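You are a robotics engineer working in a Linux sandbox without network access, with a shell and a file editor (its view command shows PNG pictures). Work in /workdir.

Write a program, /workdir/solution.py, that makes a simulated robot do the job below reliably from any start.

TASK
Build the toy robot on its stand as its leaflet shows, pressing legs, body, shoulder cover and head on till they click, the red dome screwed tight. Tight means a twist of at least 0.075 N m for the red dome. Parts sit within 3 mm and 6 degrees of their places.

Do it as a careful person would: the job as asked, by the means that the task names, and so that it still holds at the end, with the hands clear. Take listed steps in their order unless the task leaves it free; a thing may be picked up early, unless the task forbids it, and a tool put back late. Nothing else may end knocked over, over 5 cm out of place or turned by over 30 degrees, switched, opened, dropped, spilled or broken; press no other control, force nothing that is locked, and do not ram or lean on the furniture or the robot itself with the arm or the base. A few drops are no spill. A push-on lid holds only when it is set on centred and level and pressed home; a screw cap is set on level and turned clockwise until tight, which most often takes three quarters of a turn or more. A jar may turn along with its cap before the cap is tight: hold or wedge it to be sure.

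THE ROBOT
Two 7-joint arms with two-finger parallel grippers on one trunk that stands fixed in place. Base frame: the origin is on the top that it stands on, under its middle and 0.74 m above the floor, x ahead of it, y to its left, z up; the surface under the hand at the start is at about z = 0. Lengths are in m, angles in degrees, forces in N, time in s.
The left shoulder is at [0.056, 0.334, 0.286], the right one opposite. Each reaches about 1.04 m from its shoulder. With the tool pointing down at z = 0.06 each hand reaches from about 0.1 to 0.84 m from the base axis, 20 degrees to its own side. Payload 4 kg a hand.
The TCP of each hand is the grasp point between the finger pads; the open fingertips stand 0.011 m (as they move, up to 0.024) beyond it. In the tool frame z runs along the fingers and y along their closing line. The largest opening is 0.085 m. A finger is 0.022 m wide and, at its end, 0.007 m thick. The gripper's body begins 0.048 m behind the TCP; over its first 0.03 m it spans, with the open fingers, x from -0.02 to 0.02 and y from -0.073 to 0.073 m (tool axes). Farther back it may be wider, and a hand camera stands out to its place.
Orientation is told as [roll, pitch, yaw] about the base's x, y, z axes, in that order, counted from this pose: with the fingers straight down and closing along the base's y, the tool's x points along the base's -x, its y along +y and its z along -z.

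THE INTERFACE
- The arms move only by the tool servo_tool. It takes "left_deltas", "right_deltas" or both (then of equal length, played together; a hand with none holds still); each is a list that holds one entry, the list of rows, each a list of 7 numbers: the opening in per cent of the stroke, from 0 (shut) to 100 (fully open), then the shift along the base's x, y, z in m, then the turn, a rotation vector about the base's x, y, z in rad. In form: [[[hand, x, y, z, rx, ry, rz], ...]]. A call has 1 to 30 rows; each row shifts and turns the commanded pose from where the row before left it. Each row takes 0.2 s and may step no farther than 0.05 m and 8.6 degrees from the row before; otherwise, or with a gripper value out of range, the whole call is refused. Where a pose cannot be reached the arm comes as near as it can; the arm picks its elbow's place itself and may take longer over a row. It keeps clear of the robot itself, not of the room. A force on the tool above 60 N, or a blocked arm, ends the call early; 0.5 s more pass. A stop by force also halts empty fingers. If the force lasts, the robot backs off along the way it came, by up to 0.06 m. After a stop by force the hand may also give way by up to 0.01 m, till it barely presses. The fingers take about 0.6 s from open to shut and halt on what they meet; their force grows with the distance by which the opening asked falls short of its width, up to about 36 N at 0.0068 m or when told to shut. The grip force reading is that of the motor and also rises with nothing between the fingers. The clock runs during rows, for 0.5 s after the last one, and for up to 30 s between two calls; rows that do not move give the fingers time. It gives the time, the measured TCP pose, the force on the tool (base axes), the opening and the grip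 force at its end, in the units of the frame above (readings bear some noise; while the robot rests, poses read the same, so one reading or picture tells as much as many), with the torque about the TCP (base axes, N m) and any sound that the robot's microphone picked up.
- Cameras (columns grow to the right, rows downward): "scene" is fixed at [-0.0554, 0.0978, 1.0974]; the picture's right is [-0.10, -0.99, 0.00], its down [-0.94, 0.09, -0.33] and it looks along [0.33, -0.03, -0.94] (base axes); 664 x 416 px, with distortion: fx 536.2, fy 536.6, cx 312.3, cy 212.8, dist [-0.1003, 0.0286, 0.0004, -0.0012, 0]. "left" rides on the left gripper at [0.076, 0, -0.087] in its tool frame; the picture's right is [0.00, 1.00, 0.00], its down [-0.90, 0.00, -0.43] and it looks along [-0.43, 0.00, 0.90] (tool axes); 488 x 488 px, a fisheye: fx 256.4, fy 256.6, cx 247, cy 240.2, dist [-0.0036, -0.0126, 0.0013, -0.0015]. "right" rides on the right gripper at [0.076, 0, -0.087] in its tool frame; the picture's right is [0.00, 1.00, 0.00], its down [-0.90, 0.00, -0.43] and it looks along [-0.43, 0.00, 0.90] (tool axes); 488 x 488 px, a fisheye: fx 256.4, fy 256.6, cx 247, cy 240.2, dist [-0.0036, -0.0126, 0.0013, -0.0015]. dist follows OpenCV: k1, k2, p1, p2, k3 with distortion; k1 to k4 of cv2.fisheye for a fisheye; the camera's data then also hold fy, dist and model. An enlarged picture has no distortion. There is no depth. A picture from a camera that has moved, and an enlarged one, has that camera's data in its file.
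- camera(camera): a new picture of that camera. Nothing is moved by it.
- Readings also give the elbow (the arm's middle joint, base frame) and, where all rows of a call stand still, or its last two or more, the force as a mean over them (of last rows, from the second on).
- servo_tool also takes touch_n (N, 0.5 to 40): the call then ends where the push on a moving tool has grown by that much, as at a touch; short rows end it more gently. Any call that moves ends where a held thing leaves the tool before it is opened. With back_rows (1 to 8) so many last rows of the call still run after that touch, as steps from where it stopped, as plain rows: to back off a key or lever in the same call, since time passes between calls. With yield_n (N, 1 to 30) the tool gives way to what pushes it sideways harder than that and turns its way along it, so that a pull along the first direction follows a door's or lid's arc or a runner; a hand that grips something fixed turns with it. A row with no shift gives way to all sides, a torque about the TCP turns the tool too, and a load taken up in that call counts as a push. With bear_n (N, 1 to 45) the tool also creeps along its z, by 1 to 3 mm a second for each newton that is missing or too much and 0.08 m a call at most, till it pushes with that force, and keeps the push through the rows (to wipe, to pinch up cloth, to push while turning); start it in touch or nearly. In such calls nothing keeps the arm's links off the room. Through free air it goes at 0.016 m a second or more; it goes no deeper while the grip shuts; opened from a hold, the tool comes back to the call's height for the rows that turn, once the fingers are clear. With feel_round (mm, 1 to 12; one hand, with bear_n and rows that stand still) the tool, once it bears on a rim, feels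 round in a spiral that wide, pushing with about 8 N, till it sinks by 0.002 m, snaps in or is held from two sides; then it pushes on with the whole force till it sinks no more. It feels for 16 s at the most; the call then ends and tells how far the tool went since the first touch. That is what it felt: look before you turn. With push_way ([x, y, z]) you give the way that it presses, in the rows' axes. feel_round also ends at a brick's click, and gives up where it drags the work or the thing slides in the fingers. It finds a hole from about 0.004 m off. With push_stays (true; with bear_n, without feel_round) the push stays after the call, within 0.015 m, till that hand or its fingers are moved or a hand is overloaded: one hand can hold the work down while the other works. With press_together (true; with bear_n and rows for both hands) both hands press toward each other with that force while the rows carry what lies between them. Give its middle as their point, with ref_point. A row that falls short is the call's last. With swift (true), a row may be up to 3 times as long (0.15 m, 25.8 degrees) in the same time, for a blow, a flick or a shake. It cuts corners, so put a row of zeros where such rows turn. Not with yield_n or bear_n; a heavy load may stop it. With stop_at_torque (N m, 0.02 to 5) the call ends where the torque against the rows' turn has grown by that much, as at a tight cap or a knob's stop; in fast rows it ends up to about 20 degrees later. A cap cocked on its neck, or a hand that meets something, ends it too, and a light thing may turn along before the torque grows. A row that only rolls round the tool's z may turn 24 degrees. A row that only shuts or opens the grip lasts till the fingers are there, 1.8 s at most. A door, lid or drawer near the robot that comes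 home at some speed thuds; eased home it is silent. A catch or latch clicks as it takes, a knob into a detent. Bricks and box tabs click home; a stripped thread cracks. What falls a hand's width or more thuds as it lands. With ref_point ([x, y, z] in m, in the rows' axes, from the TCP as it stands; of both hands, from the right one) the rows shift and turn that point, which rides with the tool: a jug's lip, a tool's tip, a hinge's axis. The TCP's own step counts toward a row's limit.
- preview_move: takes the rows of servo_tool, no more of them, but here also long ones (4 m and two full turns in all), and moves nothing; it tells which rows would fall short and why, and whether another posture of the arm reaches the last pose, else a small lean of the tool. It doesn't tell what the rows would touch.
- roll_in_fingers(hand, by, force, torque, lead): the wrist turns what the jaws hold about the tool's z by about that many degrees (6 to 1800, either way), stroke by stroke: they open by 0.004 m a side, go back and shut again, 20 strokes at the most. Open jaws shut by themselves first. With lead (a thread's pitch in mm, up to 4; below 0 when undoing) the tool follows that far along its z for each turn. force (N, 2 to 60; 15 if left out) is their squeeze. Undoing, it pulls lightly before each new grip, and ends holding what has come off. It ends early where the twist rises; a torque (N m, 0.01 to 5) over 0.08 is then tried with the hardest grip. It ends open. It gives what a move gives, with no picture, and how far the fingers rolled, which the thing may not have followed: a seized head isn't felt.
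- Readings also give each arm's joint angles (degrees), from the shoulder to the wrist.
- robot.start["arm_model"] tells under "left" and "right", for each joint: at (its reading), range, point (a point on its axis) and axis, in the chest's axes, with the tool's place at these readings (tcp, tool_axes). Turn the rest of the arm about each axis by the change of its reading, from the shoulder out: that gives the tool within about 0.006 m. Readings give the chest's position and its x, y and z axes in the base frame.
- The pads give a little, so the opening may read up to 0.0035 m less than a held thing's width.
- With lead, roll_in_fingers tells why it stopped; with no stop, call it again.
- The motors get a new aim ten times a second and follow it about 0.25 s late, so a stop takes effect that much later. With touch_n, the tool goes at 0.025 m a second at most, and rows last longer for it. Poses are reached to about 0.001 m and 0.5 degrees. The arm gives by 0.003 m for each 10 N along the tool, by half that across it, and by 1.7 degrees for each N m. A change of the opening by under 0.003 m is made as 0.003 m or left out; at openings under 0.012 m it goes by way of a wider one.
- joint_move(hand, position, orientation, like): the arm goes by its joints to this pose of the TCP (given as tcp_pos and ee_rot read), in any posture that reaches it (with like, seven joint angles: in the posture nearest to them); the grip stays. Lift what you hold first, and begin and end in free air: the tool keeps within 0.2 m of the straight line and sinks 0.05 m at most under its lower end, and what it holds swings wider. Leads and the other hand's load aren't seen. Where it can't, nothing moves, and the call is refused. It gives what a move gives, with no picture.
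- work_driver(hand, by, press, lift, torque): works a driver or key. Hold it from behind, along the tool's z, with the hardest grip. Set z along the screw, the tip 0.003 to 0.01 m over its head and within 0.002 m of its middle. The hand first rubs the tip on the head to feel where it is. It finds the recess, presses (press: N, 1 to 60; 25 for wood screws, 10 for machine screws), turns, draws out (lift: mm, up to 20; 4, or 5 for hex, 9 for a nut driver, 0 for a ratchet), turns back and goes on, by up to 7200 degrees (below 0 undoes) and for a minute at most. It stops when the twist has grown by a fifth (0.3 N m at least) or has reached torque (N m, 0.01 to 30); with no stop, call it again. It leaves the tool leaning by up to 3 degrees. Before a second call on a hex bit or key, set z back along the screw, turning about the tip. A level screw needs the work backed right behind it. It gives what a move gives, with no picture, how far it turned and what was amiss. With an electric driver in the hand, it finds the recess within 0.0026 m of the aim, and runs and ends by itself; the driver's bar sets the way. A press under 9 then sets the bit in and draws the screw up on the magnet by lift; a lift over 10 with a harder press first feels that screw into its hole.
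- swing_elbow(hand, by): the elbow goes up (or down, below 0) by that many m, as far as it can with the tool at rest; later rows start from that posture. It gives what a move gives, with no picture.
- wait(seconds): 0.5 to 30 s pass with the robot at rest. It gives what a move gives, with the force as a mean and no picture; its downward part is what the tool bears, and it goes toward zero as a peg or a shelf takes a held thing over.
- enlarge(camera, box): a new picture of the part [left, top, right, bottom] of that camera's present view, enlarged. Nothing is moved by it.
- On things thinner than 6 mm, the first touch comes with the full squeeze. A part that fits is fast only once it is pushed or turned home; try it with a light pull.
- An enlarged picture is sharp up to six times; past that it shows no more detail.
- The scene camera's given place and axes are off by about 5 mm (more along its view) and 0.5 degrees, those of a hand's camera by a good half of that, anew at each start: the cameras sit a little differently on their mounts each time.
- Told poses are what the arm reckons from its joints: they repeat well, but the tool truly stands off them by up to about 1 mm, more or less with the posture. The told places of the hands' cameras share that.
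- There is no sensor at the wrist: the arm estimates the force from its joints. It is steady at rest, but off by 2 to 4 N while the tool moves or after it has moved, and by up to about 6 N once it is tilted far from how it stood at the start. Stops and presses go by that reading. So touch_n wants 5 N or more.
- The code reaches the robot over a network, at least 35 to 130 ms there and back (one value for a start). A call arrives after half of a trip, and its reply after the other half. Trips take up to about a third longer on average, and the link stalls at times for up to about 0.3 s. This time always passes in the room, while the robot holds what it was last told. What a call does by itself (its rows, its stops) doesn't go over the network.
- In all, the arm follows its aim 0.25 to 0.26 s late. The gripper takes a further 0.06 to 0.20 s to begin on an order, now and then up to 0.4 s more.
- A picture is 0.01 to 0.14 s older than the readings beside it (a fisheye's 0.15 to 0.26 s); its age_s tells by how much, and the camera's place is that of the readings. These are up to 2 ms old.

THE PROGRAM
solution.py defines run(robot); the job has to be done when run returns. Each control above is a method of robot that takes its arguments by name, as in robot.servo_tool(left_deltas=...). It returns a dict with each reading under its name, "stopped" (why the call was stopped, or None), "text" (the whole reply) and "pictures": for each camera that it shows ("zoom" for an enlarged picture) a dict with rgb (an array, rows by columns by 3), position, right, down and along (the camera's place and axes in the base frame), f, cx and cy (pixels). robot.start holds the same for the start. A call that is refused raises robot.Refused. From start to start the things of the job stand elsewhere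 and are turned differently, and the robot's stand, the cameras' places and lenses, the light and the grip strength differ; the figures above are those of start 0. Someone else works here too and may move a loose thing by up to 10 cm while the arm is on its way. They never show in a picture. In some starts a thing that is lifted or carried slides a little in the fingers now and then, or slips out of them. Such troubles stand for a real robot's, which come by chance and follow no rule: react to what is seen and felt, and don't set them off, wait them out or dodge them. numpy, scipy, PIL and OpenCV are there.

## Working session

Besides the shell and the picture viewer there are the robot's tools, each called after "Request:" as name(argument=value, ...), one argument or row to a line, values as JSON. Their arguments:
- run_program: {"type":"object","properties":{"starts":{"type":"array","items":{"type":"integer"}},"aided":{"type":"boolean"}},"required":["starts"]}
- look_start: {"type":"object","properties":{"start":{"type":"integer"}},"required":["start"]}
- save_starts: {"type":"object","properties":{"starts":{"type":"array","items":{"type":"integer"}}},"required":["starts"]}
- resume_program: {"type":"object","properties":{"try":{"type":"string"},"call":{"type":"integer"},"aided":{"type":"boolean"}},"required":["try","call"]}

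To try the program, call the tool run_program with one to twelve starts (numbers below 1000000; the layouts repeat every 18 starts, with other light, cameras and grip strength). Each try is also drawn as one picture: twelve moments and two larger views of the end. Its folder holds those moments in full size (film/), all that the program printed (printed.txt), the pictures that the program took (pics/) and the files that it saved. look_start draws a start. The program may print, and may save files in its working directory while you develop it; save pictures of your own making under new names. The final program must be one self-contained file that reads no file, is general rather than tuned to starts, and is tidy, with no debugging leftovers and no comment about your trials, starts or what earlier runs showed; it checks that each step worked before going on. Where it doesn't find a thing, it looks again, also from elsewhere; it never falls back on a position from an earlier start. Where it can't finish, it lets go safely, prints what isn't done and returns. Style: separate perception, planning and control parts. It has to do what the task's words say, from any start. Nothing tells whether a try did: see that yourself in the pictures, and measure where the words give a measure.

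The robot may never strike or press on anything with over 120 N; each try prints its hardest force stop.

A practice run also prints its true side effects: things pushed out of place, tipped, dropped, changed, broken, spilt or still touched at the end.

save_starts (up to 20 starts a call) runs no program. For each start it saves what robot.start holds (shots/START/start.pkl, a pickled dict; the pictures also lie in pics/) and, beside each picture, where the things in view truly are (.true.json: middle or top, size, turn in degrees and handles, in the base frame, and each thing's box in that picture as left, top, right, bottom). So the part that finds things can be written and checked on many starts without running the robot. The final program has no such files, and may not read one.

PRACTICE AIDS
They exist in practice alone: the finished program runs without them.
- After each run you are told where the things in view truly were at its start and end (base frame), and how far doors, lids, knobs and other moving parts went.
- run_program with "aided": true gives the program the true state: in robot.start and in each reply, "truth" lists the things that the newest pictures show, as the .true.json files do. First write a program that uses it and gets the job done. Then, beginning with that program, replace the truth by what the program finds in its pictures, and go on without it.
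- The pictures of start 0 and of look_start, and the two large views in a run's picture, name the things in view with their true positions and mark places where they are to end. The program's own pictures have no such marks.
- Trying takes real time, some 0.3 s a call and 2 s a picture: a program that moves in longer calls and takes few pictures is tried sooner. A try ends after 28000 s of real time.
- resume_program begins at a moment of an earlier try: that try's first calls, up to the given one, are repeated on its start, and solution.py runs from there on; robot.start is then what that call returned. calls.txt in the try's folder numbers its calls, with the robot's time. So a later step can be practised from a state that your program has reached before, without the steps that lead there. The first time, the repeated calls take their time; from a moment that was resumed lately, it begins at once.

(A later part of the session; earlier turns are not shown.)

View /workdir/runs/002_start16/film.png

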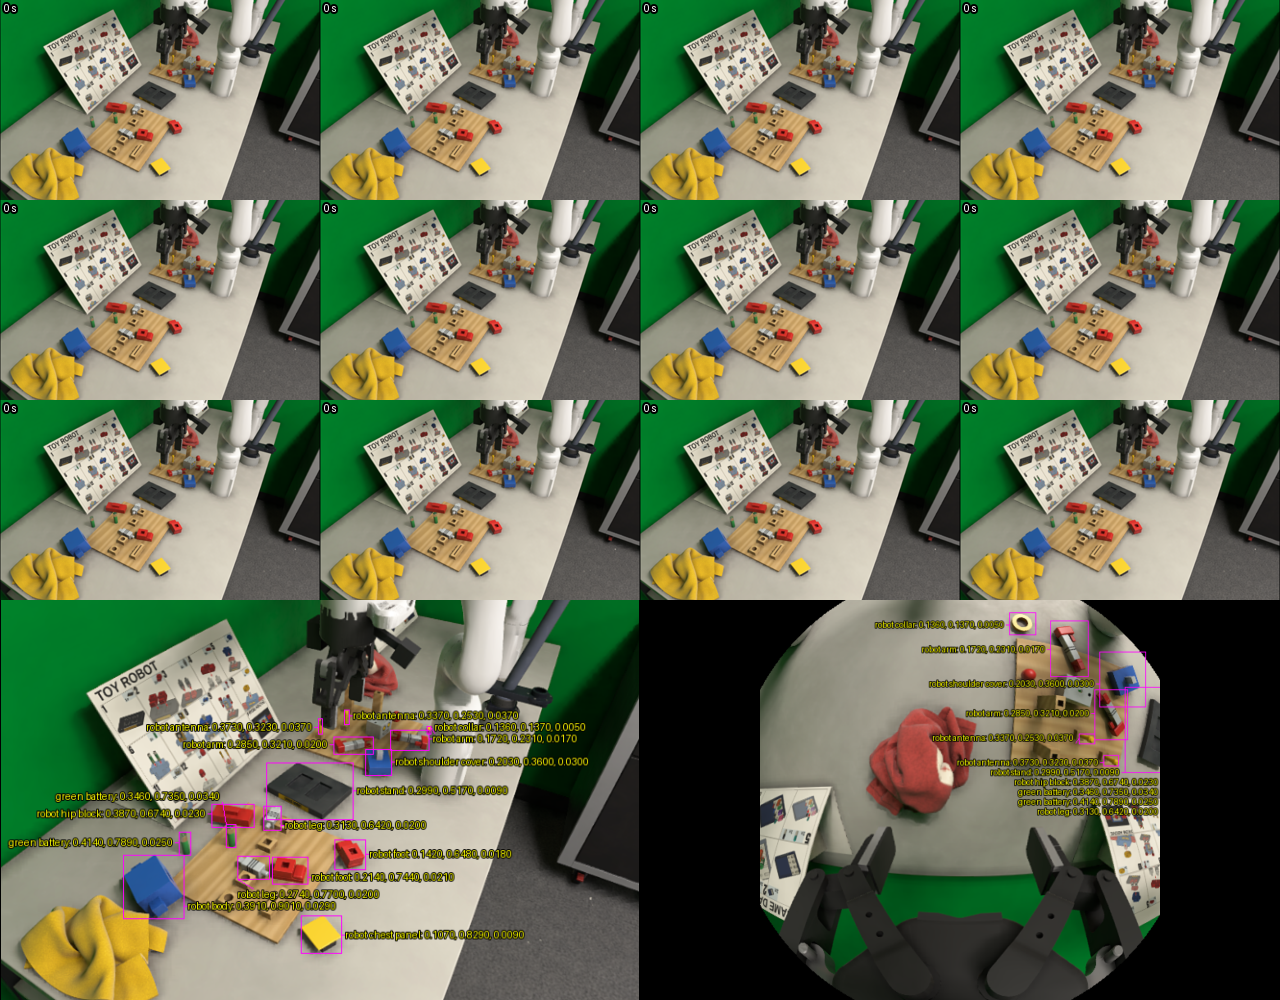

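```bash
cd /workdir; cat > solution.py <<'E'
import numpy as np
from PIL import Image
def run(robot):
    r=robot.servo_tool(right_deltas=[[[100,0,-0.04,0,0,0,0]]*6], left_deltas=[[[100,0,0.03,0,0,0,0]]*6])
    print(r['text']); print(list(r['pictures']), list(r))
    r=robot.enlarge(camera="scene", box=[150,0,400,150])
    for y in (10,50,88):
        for x in (155,230,305):
            robot.enlarge(camera="scene", box=[x,y-5,x+96,y+55])
E
python3 -c "
import pickle
for s in range(18):
    d=pickle.load(open(f'shots/{s}/start.pkl','rb'))
    print(s,d['left_tcp_pos'],d['left_ee_rot'],d['right_tcp_pos'],d['right_ee_rot'],d['chest position'],d['arm_model']['left']['point'][0],d['arm_model']['right']['point'][0],d['pictures']['scene']['position'],d['pictures']['scene']['f'],d['pictures']['left']['f'], d['left_joint angles'], d['right_joint angles'])
"
```

```text
0 [0.4335, 0.3282, 0.245] [0.0, -0.1, 0.0] [0.3741, -0.0396, 0.2857] [0.0, 0.0, 0.0] [0.0, -0.0, 0.2859] [0.06, 0.33, -0.1283] [0.06, -0.33, -0.1283] [-0.0554  0.0978  1.0974] 536.2 256.4 [-48.2, 27.0, -68.8, 102.7, 26.9, 69.1, 151.4] [36.1, 18.0, -8.9, 89.1, 2.9, 73.1, 134.6]
1 [0.0665, 0.8053, 0.2497] [0.1, 0.1, 0.1] [0.3763, 0.006, 0.3033] [0.1, -0.1, 0.0] [-0.0001, -0.0002, 0.2857] [0.06, 0.33, -0.1283] [0.06, -0.33, -0.1283] [ 0.0383 -0.125   0.8733] 513.2 256.4 [-77.6, 25.5, 17.8, 85.2, -7.9, 70.5, -83.8] [46.5, 21.4, 0.0, 80.5, 0.0, 78.0, 133.5]
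2 [0.0679, 0.8057, 0.2487] [0.1, 0.0, 0.0] [0.3726, 0.053, 0.3183] [0.0, 0.0, 0.0] [-0.0, -0.0, 0.2859] [0.06, 0.33, -0.1283] [0.06, -0.33, -0.1283] [-0.3657 -0.407   1.4543] 536.2 256.4 [-75.2, 25.9, 21.4, 85.3, -9.7, 70.6, -82.1] [53.3, 25.6, 4.5, 71.3, -1.9, 83.3, 130.9]
3 [0.2054, 0.7813, 0.2919] [0.0, 0.0, 0.1] [0.3761, 0.0096, 0.2876] [0.1, 0.0, 0.1] [-0.0001, 0.0001, 0.2856] [0.06, 0.33, -0.1283] [0.06, -0.33, -0.1283] [-0.036  -0.2352  0.7444] 450.8 256.4 [-61.0, 23.6, 17.3, 80.0, -7.1, 77.4, -101.6] [46.3, 22.3, -0.9, 82.2, 0.3, 75.5, 132.8]
4 [0.4517, 0.3017, 0.3069] [0.0, 0.0, 0.1] [0.5077, -0.1939, 0.2541] [0.0, 0.0, 0.0] [0.0001, 0.0001, 0.2859] [0.06, 0.33, -0.1283] [0.06, -0.33, -0.1283] [-0.1574 -0.4345  0.8403] 511.2 256.4 [-45.1, 29.7, -76.9, 91.2, 29.1, 82.5, 145.9] [-13.3, 32.4, -49.7, 84.4, 25.1, 74.8, 141.4]
5 [0.0673, 0.805, 0.2452] [0.0, 0.1, 0.1] [0.3746, 0.0358, 0.2444] [0.0, 0.0, 0.0] [0.0001, 0.0001, 0.2857] [0.06, 0.33, -0.1283] [0.06, -0.33, -0.1283] [-0.1481 -0.4647  0.9665] 536.2 256.4 [-77.3, 25.8, 18.1, 85.6, -8.2, 69.9, -83.5] [49.2, 26.4, 0.0, 83.8, 0.0, 69.7, 130.9]
6 [0.444, 0.3136, 0.2979] [0.0, -0.1, 0.0] [0.4482, -0.1044, 0.3205] [0.0, -0.1, -0.1] [-0.0, 0.0, 0.2857] [0.06, 0.33, -0.1283] [0.06, -0.33, -0.1283] [ 0.0379 -0.1585  1.0303] 426.7 256.4 [-49.4, 38.0, -89.6, 93.8, 38.0, 86.6, 137.4] [14.5, 21.1, -23.1, 79.8, 8.2, 80.8, 142.5]
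7 [0.07, 0.8055, 0.2638] [0.0, 0.0, 0.0] [0.3761, 0.0026, 0.2538] [0.0, 0.0, 0.1] [-0.0, -0.0, 0.2858] [0.06, 0.33, -0.1283] [0.06, -0.33, -0.1283] [0.0592 1.3896 0.3178] 536.2 256.4 [-74.8, 25.2, 21.7, 83.4, -9.5, 73.1, -82.7] [44.6, 23.1, -2.4, 87.4, 1.0, 69.5, 132.9]
8 [0.0616, 0.6765, 0.3489] [0.0, 0.0, 0.0] [0.3765, 0.0029, 0.3088] [0.0, -0.1, 0.0] [0.0001, 0.0001, 0.2858] [0.06, 0.33, -0.1283] [0.06, -0.33, -0.1283] [0.0062 0.9935 0.9215] 352.1 256.4 [-84.1, 4.7, 6.4, 93.9, -0.5, 81.5, -89.5] [46.2, 20.9, -0.2, 80.1, 0.2, 78.9, 133.6]
9 [0.4689, 0.2744, 0.2946] [0.0, 0.0, 0.0] [0.3663, -0.0888, 0.3461] [0.0, -0.1, 0.0] [-0.0, -0.0, 0.2859] [0.06, 0.33, -0.1283] [0.06, -0.33, -0.1283] [0.1116 0.0124 1.0826] 478.3 256.4 [-35.2, 28.3, -66.2, 89.5, 26.2, 79.4, 146.7] [25.8, 11.5, -15.3, 86.8, 3.1, 82.0, 138.7]
10 [0.482, 0.2515, 0.3358] [0.1, -0.2, 0.0] [0.4393, -0.1369, 0.2681] [0.0, -0.1, 0.0] [0.0002, 0.0001, 0.2859] [0.06, 0.33, -0.1283] [0.06, -0.33, -0.1283] [-0.4202  0.9912  1.318 ] 536.2 256.4 [-24.2, 23.9, -53.1, 80.7, 19.2, 84.5, 151.7] [0.8, 22.1, -36.9, 91.3, 13.8, 71.1, 139.8]
11 [0.2082, 0.782, 0.3121] [0.1, 0.0, 0.0] [0.3757, 0.0206, 0.314] [0.0, 0.0, 0.0] [-0.0, -0.0, 0.2858] [0.06, 0.33, -0.1283] [0.06, -0.33, -0.1283] [-0.45   -0.556   1.2978] 536.2 256.4 [-44.8, 26.5, 44.2, 77.4, -18.2, 83.2, -92.0] [50.9, 22.5, 4.7, 76.8, -1.8, 80.7, 133.7]
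12 [0.2076, 0.782, 0.2763] [0.1, 0.0, 0.0] [0.3751, 0.0315, 0.2687] [0.0, 0.0, 0.0] [0.0, 0.0001, 0.2857] [0.06, 0.33, -0.1283] [0.06, -0.33, -0.1283] [-0.1915  1.1929  1.1906] 536.2 256.4 [-57.5, 24.7, 22.4, 82.0, -9.5, 75.0, -99.5] [48.2, 25.0, -0.8, 81.4, 0.4, 73.5, 130.9]
13 [0.4192, 0.1878, 0.3264] [0.0, 0.2, -0.1] [0.437, -0.143, 0.3181] [0.0, 0.0, 0.0] [-0.0001, -0.0001, 0.2858] [0.06, 0.33, -0.1283] [0.06, -0.33, -0.1283] [-0.8848  1.4142  1.4783] 536.2 256.4 [0.8, 12.6, -25.8, 90.1, 5.4, 78.8, 152.9] [-3.0, 20.3, -41.7, 85.1, 13.6, 79.8, 140.7]
14 [0.4344, 0.1499, 0.2875] [0.0, 0.0, 0.0] [0.4021, -0.2228, 0.2814] [-0.1, 0.0, 0.0] [0.0, -0.0001, 0.2858] [0.06, 0.33, -0.1283] [0.06, -0.33, -0.1283] [-0.4422  0.5977  1.0704] 536.2 256.4 [-1.3, 19.9, -37.2, 90.4, 12.4, 73.9, 142.3] [-35.1, 21.7, -70.7, 100.3, 21.4, 73.4, 139.3]
15 [0.0642, 0.8015, 0.2875] [0.0, 0.1, 0.0] [0.3721, 0.0527, 0.247] [-0.1, 0.0, -0.1] [0.0001, 0.0001, 0.2858] [0.06, 0.33, -0.1283] [0.06, -0.33, -0.1283] [-0.1287  1.3319  0.3124] 504.7 256.4 [-80.6, 23.3, 13.6, 81.0, -5.4, 76.4, -85.6] [49.8, 27.9, -1.4, 80.9, 0.7, 71.3, 128.6]
16 [0.1677, 0.6626, 0.3187] [-0.1, 0.1, 0.1] [0.3747, 0.034, 0.2803] [0.0, 0.0, 0.1] [0.0, -0.0, 0.2859] [0.06, 0.33, -0.1283] [0.06, -0.33, -0.1283] [-0.0763  1.2289  0.6634] 500.1 256.4 [-39.6, 6.3, 36.8, 98.8, -3.8, 76.3, -103.0] [50.0, 24.7, 1.5, 79.6, -0.7, 75.6, 131.6]
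17 [0.468, 0.2771, 0.2854] [0.1, -0.1, 0.0] [0.4454, -0.1128, 0.2575] [-0.1, 0.0, 0.1] [-0.0001, -0.0001, 0.2859] [0.06, 0.33, -0.1283] [0.06, -0.33, -0.1283] [-0.1283  0.1587  0.9799] 404.6 256.4 [-36.3, 29.5, -68.0, 91.0, 27.9, 78.5, 145.3] [7.9, 24.0, -31.3, 89.3, 13.1, 70.4, 138.6]
```

Request:
run_program(
  starts=[0],
  aided=true,
)

```text
start 0: the program ran to its end; ended at 3 s after 11 calls; force stops 0; side effects: none; picture: runs/003_start0/film.png
truly, at the start (base frame, m): robot stand middle [0.259, 0.104, 0.009], turned -91.0 degrees; robot foot middle [0.194, 0.225, 0.018], turned -91.0 degrees; robot foot middle [0.305, 0.355, 0.021], turned 111.0 degrees; robot hip block middle [0.389, 0.227, 0.023], turned -87.0 degrees; green battery middle [0.464, 0.215, 0.025], turned -154.0 degrees; green battery middle [0.212, 0.322, 0.034], turned 119.0 degrees; robot chest panel middle [0.251, 0.517, 0.009], turned -172.0 degrees; robot arm middle [0.33, -0.204, 0.02], turned -85.0 degrees; robot arm middle [0.433, -0.328, 0.013], turned 111.0 degrees; robot collar middle [0.187, -0.258, 0.005], turned -131.0 degrees; robot antenna middle [0.418, -0.087, 0.037], turned -87.0 degrees; robot antenna middle [0.387, -0.159, 0.037], turned -87.0 degrees; robot leg middle [0.287, 0.299, 0.02], turned 11.0 degrees; robot leg middle [0.335, 0.5, 0.012], turned 62.0 degrees; robot body middle [0.453, 0.392, 0.03], turned -108.0 degrees; robot shoulder cover middle [0.189, -0.034, 0.025], turned -88.0 degrees
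truly, at the end (base frame, m): robot stand middle [0.259, 0.104, 0.009], turned -91.0 degrees; robot foot middle [0.194, 0.225, 0.018], turned -91.0 degrees; robot foot middle [0.305, 0.355, 0.021], turned 111.0 degrees; robot hip block middle [0.389, 0.227, 0.023], turned -87.0 degrees; green battery middle [0.464, 0.215, 0.025], turned -154.0 degrees; green battery middle [0.212, 0.322, 0.034], turned 119.0 degrees; robot chest panel middle [0.251, 0.517, 0.009], turned -172.0 degrees; robot arm middle [0.33, -0.204, 0.02], turned -85.0 degrees; robot arm middle [0.433, -0.328, 0.013], turned 111.0 degrees; robot collar middle [0.187, -0.258, 0.005], turned -131.0 degrees; robot antenna middle [0.418, -0.087, 0.037], turned -87.0 degrees; robot antenna middle [0.387, -0.159, 0.037], turned -87.0 degrees; robot leg middle [0.287, 0.299, 0.02], turned 11.0 degrees; robot leg middle [0.335, 0.5, 0.012], turned 62.0 degrees; robot body middle [0.453, 0.392, 0.03], turned -108.0 degrees; robot shoulder cover middle [0.189, -0.034, 0.025], turned -88.0 degrees
t: 1.9
left_tcp_pos: [0.4336, 0.509, 0.2447]
left_ee_rot: [-0.1, -0.1, 0.0]
left_contact_force: [0.7, -1.1, -0.2]
left_wrist_torque: [0.23, 0.07, -0.01]
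left_width: 0.0851
left_finger_force: 0.0
left_joint angles: [-71.7, 40.1, -78.9, 95.5, 40.0, 78.6, 166.7]
left_elbow: [0.134, 0.5858, 0.612]
right_tcp_pos: [0.3735, -0.2803, 0.2856]
right_ee_rot: [0.1, 0.0, 0.0]
right_contact_force: [0.8, 1.6, 0.5]
right_wrist_torque: [-0.23, 0.11, 0.24]
right_width: 0.0851
right_finger_force: 0.0
right_joint angles: [10.5, 3.1, 1.9, 107.5, -0.3, 69.4, 171.5]
right_elbow: [0.084, -0.3309, 0.7061]
left joints allow a turn about the tool's z of: [30.0, -360.0]
right joints allow a turn about the tool's z of: [340.0, 0.0]
chest position: [0.0, -0.0, 0.2859]
chest axes: [[1.0, 0.0, 0.0], [0.0, 1.0, 0.0], [0.0, 0.0, 1.0]]
[] ['stopped', 'text', 't', 'left_tcp_pos', 'left_ee_rot', 'left_contact_force', 'left_wrist_torque', 'left_width', 'left_finger_force', 'left_joint angles', 'left_elbow', 'right_tcp_pos', 'right_ee_rot', 'right_contact_force', 'right_wrist_torque', 'right_width', 'right_finger_force', 'right_joint angles', 'right_elbow', "left joints allow a turn about the tool's z of", "right joints allow a turn about the tool's z of", 'chest position', 'chest axes', 'truth', 'pictures']
```

```bash
cd /workdir; ls runs/003_start0/pics; python3 -c "
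from PIL import Image
import glob
f=sorted(glob.glob('runs/003_start0/pics/*zoom.png'))[1:]
W=Image.new('RGB',(664*3,415*3))
for i,p in enumerate(f): W.paste(Image.open(p),((i%3)*664,(i//3)*415))
W.save('pics/leaf.png')"
```

```text
000_left.json
000_left.png
000_right.json
000_right.png
000_scene.json
000_scene.png
002_zoom.json
002_zoom.png
003_zoom.json
003_zoom.png
004_zoom.json
004_zoom.png
005_zoom.json
005_zoom.png
006_zoom.json
006_zoom.png
007_zoom.json
007_zoom.png
008_zoom.json
008_zoom.png
009_zoom.json
009_zoom.png
010_zoom.json
010_zoom.png
011_zoom.json
011_zoom.png
```

View /workdir/pics/leaf.png

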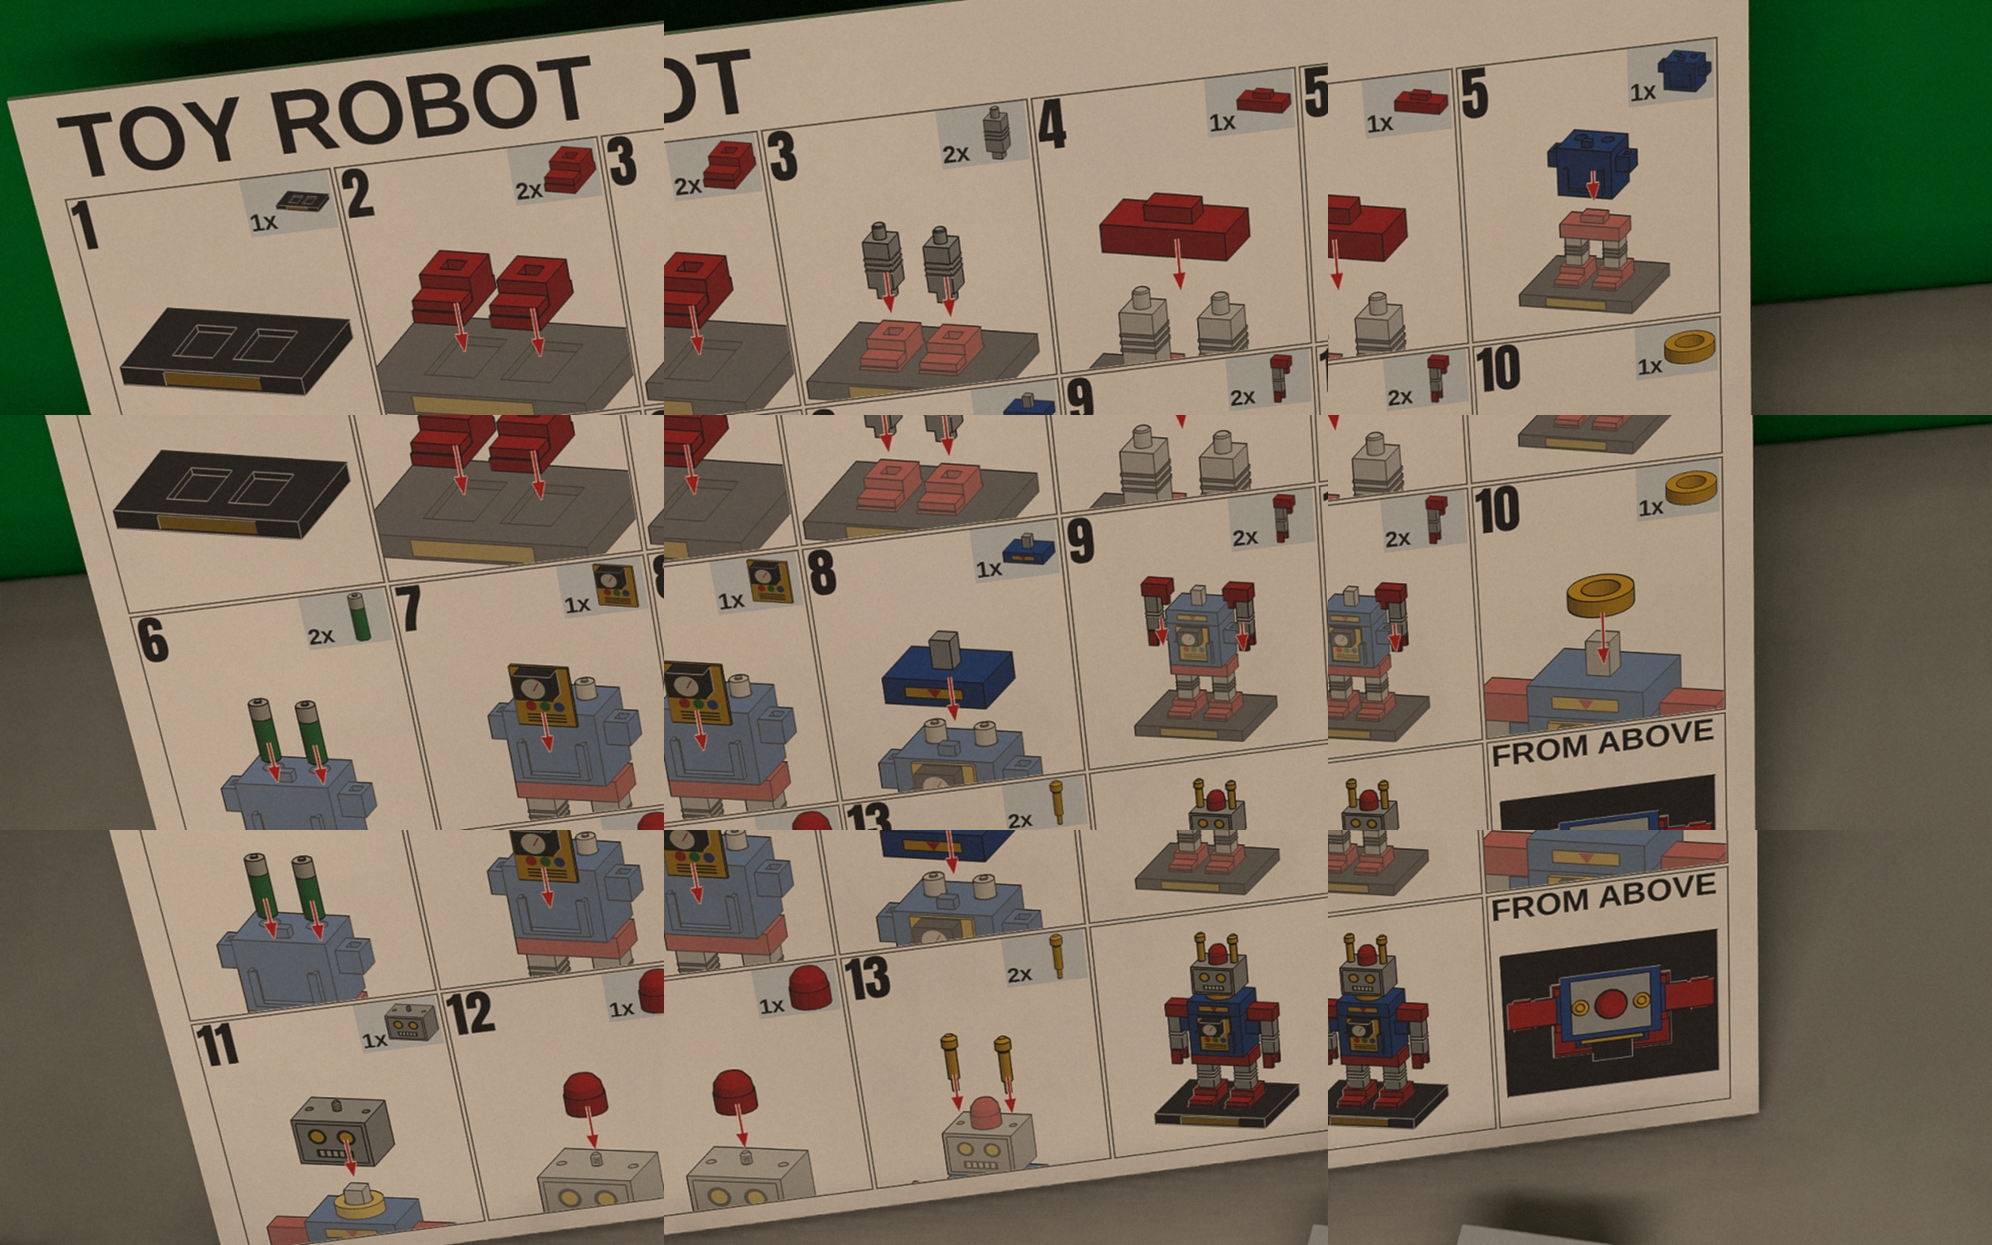

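```bash
mkdir -p /workdir/dev; cd /workdir
cat > dev/lib0.py <<'E'
import numpy as np, time, pickle
from scipy.spatial.transform import Rotation as Rot
R0=np.diag([-1.,1,-1])
def rot(v): return Rot.from_rotvec(v).as_matrix()
def rvec(R): return Rot.from_matrix(R).as_rotvec()
def Rz(d): return rot([0,0,np.radians(d)])
def Ry(d): return rot([0,np.radians(d),0])
def Rx(d): return rot([np.radians(d),0,0])
def rpy2R(e): return Rot.from_euler('xyz',e,degrees=True).as_matrix()@R0
def R2rpy(R): return Rot.from_matrix(R@R0.T).as_euler('xyz',degrees=True)
CAMP=np.array([0.076,0,-0.087]); CAMR=np.array([[0,1,0],[-0.9033,0,-0.429],[-0.429,0,0.9033]]).T
class Arm:
    def __init__(s,robot,h):
        s.robot=robot; s.h=h; s.r=robot.start; s.grip=100; s.log=[]
    @property
    def p(s): return np.array(s.r[s.h+'_tcp_pos'])
    @property
    def R(s): return rpy2R(s.r[s.h+'_ee_rot'])
    @property
    def q(s): return np.array(s.r[s.h+'_joint angles'])
    def rows(s,rows,**k):
        for i in range(0,len(rows),30):
            s.r=s.robot.servo_tool(**{s.h+'_deltas':[[list(map(float,x)) for x in rows[i:i+30]]]},**k)
            if s.r['stopped']: print('STOP',s.r['stopped']); break
        return s.r
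    def go(s,p,R=None,step=0.04,**k):
        d=np.array(p)-s.p; w=np.zeros(3) if R is None else rvec(R@s.R.T)
        n=int(max(np.linalg.norm(d)/step,np.linalg.norm(w)/0.14))+1
        return s.rows([[s.grip,*(d/n),*(w/n)]]*n,**k)
    def jm(s,p,R,like=None):
        k={} if like is None else dict(like=[float(x) for x in like])
        s.r=s.robot.joint_move(hand=s.h,position=[float(x) for x in p],orientation=[float(x) for x in R2rpy(R)],**k)
        return s.r
    def setgrip(s,g):
        s.grip=g; return s.rows([[g,0,0,0,0,0,0]])
    def zoom(s,P,z):
        c=s.p+s.R@CAMP; v=(s.R@CAMR).T@(np.array(P)-c)
        th=np.arctan2(np.hypot(v[0],v[1]),v[2]); u=np.array([247,240.2])+256.4*th*v[:2]/max(np.hypot(v[0],v[1]),1e-9)
        h=244/z
        return s.robot.enlarge(camera=s.h,box=[int(u[0]-h),int(u[1]-h),int(u[0]+h),int(u[1]+h)])
def aim(P,yaw,tilt,dist,up=10):
    "tool pose whose camera sees P, up degrees above its axis"
    R=Rz(yaw)@Ry(-tilt)@R0
    a=np.radians(up); d=R@CAMR@np.array([0,-np.sin(a),np.cos(a)])
    return np.array(P)-d*dist-R@CAMP,R
E
cat > /tmp/e1.py <<'E'
def run(robot):
    L=Arm(robot,'left'); 
    t=time.time()
    P=[0.259,0.104,0.018]
    Rr=Arm(robot,'right'); Rr.go([0.35,-0.25,0.28])
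    p,R=aim(P,0,0,0.25); print(p)
    r=L.go(p,R); print(r['text'],time.time()-t)
    r=robot.camera(camera='left'); print(r['text'],time.time()-t)
    r=L.zoom(P,2.5); print(r['text'],time.time()-t, {k:(v if k!='rgb' else v.shape) for k,v in r['pictures']['zoom'].items()})
    print(r['truth'])
    p,R=aim(P,-90,0,0.25); 
    r=L.jm(p,R); print(r['text'],time.time()-t)
    r=L.zoom(P,2.5)
    r=robot.preview_move(left_deltas=[[[100,0,0,0,0,0,-3.0],[100,0,0,0,0,0,-3.0]]]); print(r['text'])
    p,R=aim(P,0,30,0.2,0); print(p) 
    r=L.jm(p,R); print(r['text'],time.time()-t)
    r=L.zoom(P,2)
    r=robot.enlarge(camera='left',box=[100,250,400,488]); print(r['text'], {k:(v if k!='rgb' else v.shape) for k,v in r['pictures']['zoom'].items()})
    r=robot.enlarge(camera='left',box=[0,0,488,488]); print(r['text'], {k:(v if k!='rgb' else v.shape) for k,v in r['pictures']['zoom'].items()})
    L.setgrip(0)
    r=robot.camera(camera='left'); print(time.time()-t)
    r=robot.camera(camera='scene'); print(time.time()-t)
    import os; print(os.getcwd(), os.listdir('.'), os.cpu_count())
E
cat dev/lib0.py /tmp/e1.py > solution.py
```

```text
(no output)
```

Request:
run_program(
  starts=[0],
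  aided=true,
)

```text
start 0: the program ran to its end; ended at 26 s after 14 calls; force stops 0; side effects: none; picture: runs/004_start0/film.png
truly, at the start (base frame, m): robot stand middle [0.259, 0.104, 0.009], turned -91.0 degrees; robot foot middle [0.194, 0.225, 0.018], turned -91.0 degrees; robot foot middle [0.305, 0.355, 0.021], turned 111.0 degrees; robot hip block middle [0.389, 0.227, 0.023], turned -87.0 degrees; green battery middle [0.464, 0.215, 0.025], turned -154.0 degrees; green battery middle [0.212, 0.322, 0.034], turned 119.0 degrees; robot chest panel middle [0.251, 0.517, 0.009], turned -172.0 degrees; robot arm middle [0.33, -0.204, 0.02], turned -85.0 degrees; robot arm middle [0.433, -0.328, 0.013], turned 111.0 degrees; robot collar middle [0.187, -0.258, 0.005], turned -131.0 degrees; robot antenna middle [0.418, -0.087, 0.037], turned -87.0 degrees; robot antenna middle [0.387, -0.159, 0.037], turned -87.0 degrees; robot leg middle [0.287, 0.299, 0.02], turned 11.0 degrees; robot leg middle [0.335, 0.5, 0.012], turned 62.0 degrees; robot body middle [0.453, 0.392, 0.03], turned -108.0 degrees; robot shoulder cover middle [0.189, -0.034, 0.025], turned -88.0 degrees
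truly, at the end (base frame, m): robot stand middle [0.259, 0.104, 0.009], turned -91.0 degrees; robot foot middle [0.194, 0.225, 0.018], turned -91.0 degrees; robot foot middle [0.305, 0.355, 0.021], turned 111.0 degrees; robot hip block middle [0.389, 0.227, 0.023], turned -87.0 degrees; green battery middle [0.464, 0.215, 0.025], turned -154.0 degrees; green battery middle [0.212, 0.322, 0.034], turned 119.0 degrees; robot chest panel middle [0.251, 0.517, 0.009], turned -172.0 degrees; robot arm middle [0.33, -0.204, 0.02], turned -85.0 degrees; robot arm middle [0.433, -0.328, 0.013], turned 111.0 degrees; robot collar middle [0.187, -0.258, 0.005], turned -131.0 degrees; robot antenna middle [0.418, -0.087, 0.037], turned -87.0 degrees; robot antenna middle [0.387, -0.159, 0.037], turned -87.0 degrees; robot leg middle [0.287, 0.299, 0.02], turned 11.0 degrees; robot leg middle [0.335, 0.5, 0.012], turned 62.0 degrees; robot body middle [0.453, 0.392, 0.03], turned -108.0 degrees; robot shoulder cover middle [0.189, -0.034, 0.025], turned -88.0 degrees
z': [-0.001, 0.025]}, {'name': 'robot body', 'centre': [0.453, 0.392, 0.03], 'size': [0.106, 0.056, 0.07], 'yaw': -108.0, 'tilt': 86, 'foot_top_z': [-0.001, 0.061]}, {'name': 'robot shoulder cover', 'centre': [0.189, -0.034, 0.025], 'size': [0.07, 0.05, 0.042], 'yaw': -88.0, 'tilt': 11, 'foot_top_z': [0.0, 0.051]}]
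t: 16.4
left_tcp_pos: [0.2592, 0.0944, 0.172]
left_ee_rot: [-0.1, 0.0, -89.9]
left_contact_force: [2.3, -2.1, 1.0]
left_wrist_torque: [0.27, 0.34, 0.16]
left_width: 0.0851
left_finger_force: 0.1
left_joint angles: [93.3, 14.6, 53.1, 123.9, -15.7, 48.4, -120.6]
left_elbow: [0.0619, 0.2189, 0.692]
right_tcp_pos: [0.3498, -0.2504, 0.2804]
right_ee_rot: [0.0, 0.0, 0.0]
right_contact_force: [0.7, 1.7, 0.8]
right_wrist_torque: [-0.23, 0.15, 0.26]
right_width: 0.0851
right_finger_force: 0.0
right_joint angles: [14.5, 1.2, -0.6, 110.5, 0.0, 68.2, 164.9]
right_elbow: [0.07, -0.3331, 0.7061]
chest position: [0.0, -0.0, 0.2859]
chest axes: [[1.0, 0.0, 0.0], [0.0, 1.0, 0.0], [0.0, 0.0, 1.0]] 7.3943870067596436
every row is in reach
[0.20368295 0.104      0.09421194]
t: 23.7
left_tcp_pos: [0.204, 0.1034, 0.0938]
left_ee_rot: [-0.1, -30.0, 0.1]
left_contact_force: [2.1, 1.0, -0.6]
left_wrist_torque: [-0.16, 0.21, -0.02]
left_width: 0.0851
left_finger_force: 0.1
left_joint angles: [50.4, 39.3, -59.6, 144.4, 76.3, 65.1, 6.1]
left_elbow: [0.2339, 0.1332, 0.615]
right_tcp_pos: [0.3498, -0.2504, 0.2804]
right_ee_rot: [0.0, 0.0, 0.0]
right_contact_force: [0.8, 1.7, 0.8]
right_wrist_torque: [-0.23, 0.15, 0.25]
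right_width: 0.0851
right_finger_force: 0.0
right_joint angles: [14.5, 1.2, -0.6, 110.5, 0.0, 68.2, 164.9]
right_elbow: [0.07, -0.3331, 0.7061]
chest position: [0.0, -0.0, 0.2859]
chest axes: [[1.0, 0.0, 0.0], [0.0, 1.0, 0.0], [0.0, 0.0, 1.0]] 10.652380466461182
0.44 times; it has an f, cx and cy of its own {'position': array([0.0954, 0.104 , 0.1308]), 'right': array([-0.0021,  1.    , -0.0012]), 'down': array([0.5675, 0.0022, 0.8233]), 'along': array([ 0.8233,  0.0011, -0.5675]), 'f': 113.8, 'cx': 243.8, 'cy': 243.8, 'age_s': 0.195, 'rgb': (488, 488, 3)}
0.44 times; it has an f, cx and cy of its own {'position': array([0.0954, 0.1039, 0.1308]), 'right': array([-0.0022,  1.    , -0.0012]), 'down': array([0.5675, 0.0022, 0.8233]), 'along': array([ 0.8233,  0.0012, -0.5675]), 'f': 113.8, 'cx': 243.8, 'cy': 243.8, 'age_s': 0.208, 'rgb': (488, 488, 3)}
13.145912170410156
13.577242612838745
/workdir/runs/004_start0 ['.link', 'solution.py', 'printed.txt', 'pics'] 2
```

```bash
cd /workdir; grep -v -E "^right|^chest|robot stand" runs/004_start0/printed.txt | head -30 | cut -c1-500; cat runs/004_start0/calls.txt; ls runs/004_start0/pics/; cat > mont.py <<'E'
import sys
from PIL import Image, ImageDraw
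def mont(files,out,cols=3,size=None,gain=1.0):
    ims=[Image.open(f).convert('RGB') for f in files]
    if gain!=1: ims=[im.point(lambda v:min(255,int(255*(v/255)**(1/gain)))) for im in ims]
    if size: ims=[im.resize((size,int(size*im.height/im.width)),Image.LANCZOS) for im in ims]
    w=max(i.width for i in ims); h=max(i.height for i in ims)
    W=Image.new('RGB',(w*min(cols,len(ims)),h*((len(ims)+cols-1)//cols)))
    for i,im in enumerate(ims):
        ImageDraw.Draw(im).text((2,2),files[i].split('/')[-1][:-4],fill=(255,255,0))
        W.paste(im,((i%cols)*w,(i//cols)*h))
    W.save(out)
if __name__=='__main__':
    a=sys.argv; mont(a[4:],'/workdir/pics/m.png',int(a[1]),int(a[2]),float(a[3]))
E
python3 mont.py 3 0 1 $(ls runs/004_start0/pics/*.png | tail -n +4)
```

```text
[0.26859347 0.104      0.17201798]
t: 4.2
left_tcp_pos: [0.2682, 0.1041, 0.1719]
left_ee_rot: [0.1, -0.1, 0.1]
left_contact_force: [2.1, -0.3, 0.2]
left_wrist_torque: [0.02, 0.32, 0.02]
left_width: 0.0851
left_finger_force: 0.2
left_joint angles: [-1.9, 22.3, -62.9, 121.4, 25.9, 51.0, 103.8]
left_elbow: [0.2139, 0.3439, 0.677]
left joints allow a turn about the tool's z of: [130.0, -310.0]
taken 2.3512990474700928
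2.10 times; it has an f, cx and cy of its own 2.7817347049713135 {'position': array([0.1926, 0.1044, 0.2582]), 'right': array([-1.8e-03,  1.0e+00,  8.0e-04]), 'down': array([0.9027, 0.0014, 0.4303]), 'along': array([ 0.4303,  0.0015, -0.9027]), 'f': 538.8, 'cx': 245.3, 'cy': 362.4, 'age_s': 0.216, 'rgb': (488, 488, 3)}
t: 16.4
left_tcp_pos: [0.2592, 0.0944, 0.172]
left_ee_rot: [-0.1, 0.0, -89.9]
left_contact_force: [2.3, -2.1, 1.0]
left_wrist_torque: [0.27, 0.34, 0.16]
left_width: 0.0851
left_finger_force: 0.1
left_joint angles: [93.3, 14.6, 53.1, 123.9, -15.7, 48.4, -120.6]
left_elbow: [0.0619, 0.2189, 0.692]
every row is in reach
[0.20368295 0.104      0.09421194]
t: 23.7
left_tcp_pos: [0.204, 0.1034, 0.0938]
left_ee_rot: [-0.1, -30.0, 0.1]
left_contact_force: [2.1, 1.0, -0.6]
left_wrist_torque: [-0.16, 0.21, -0.02]
left_width: 0.0851
1 1.9 s servo_tool
2 4.2 s servo_tool
3 4.3 s camera
4 4.4 s enlarge
5 16.4 s joint_move
6 16.5 s enlarge
7 16.6 s preview_move
8 23.7 s joint_move
9 23.8 s enlarge
10 23.8 s enlarge
11 23.9 s enlarge
12 25.3 s servo_tool
13 25.4 s camera
14 25.5 s camera
000_left.json
000_left.png
000_right.json
000_right.png
000_scene.json
000_scene.png
003_left.json
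003_left.png
004_zoom.json
004_zoom.png
007_zoom.json
007_zoom.png
011_zoom.json
011_zoom.png
012_zoom.json
012_zoom.png
013_zoom.json
013_zoom.png
015_left.json
015_left.png
016_scene.json
016_scene.png
```

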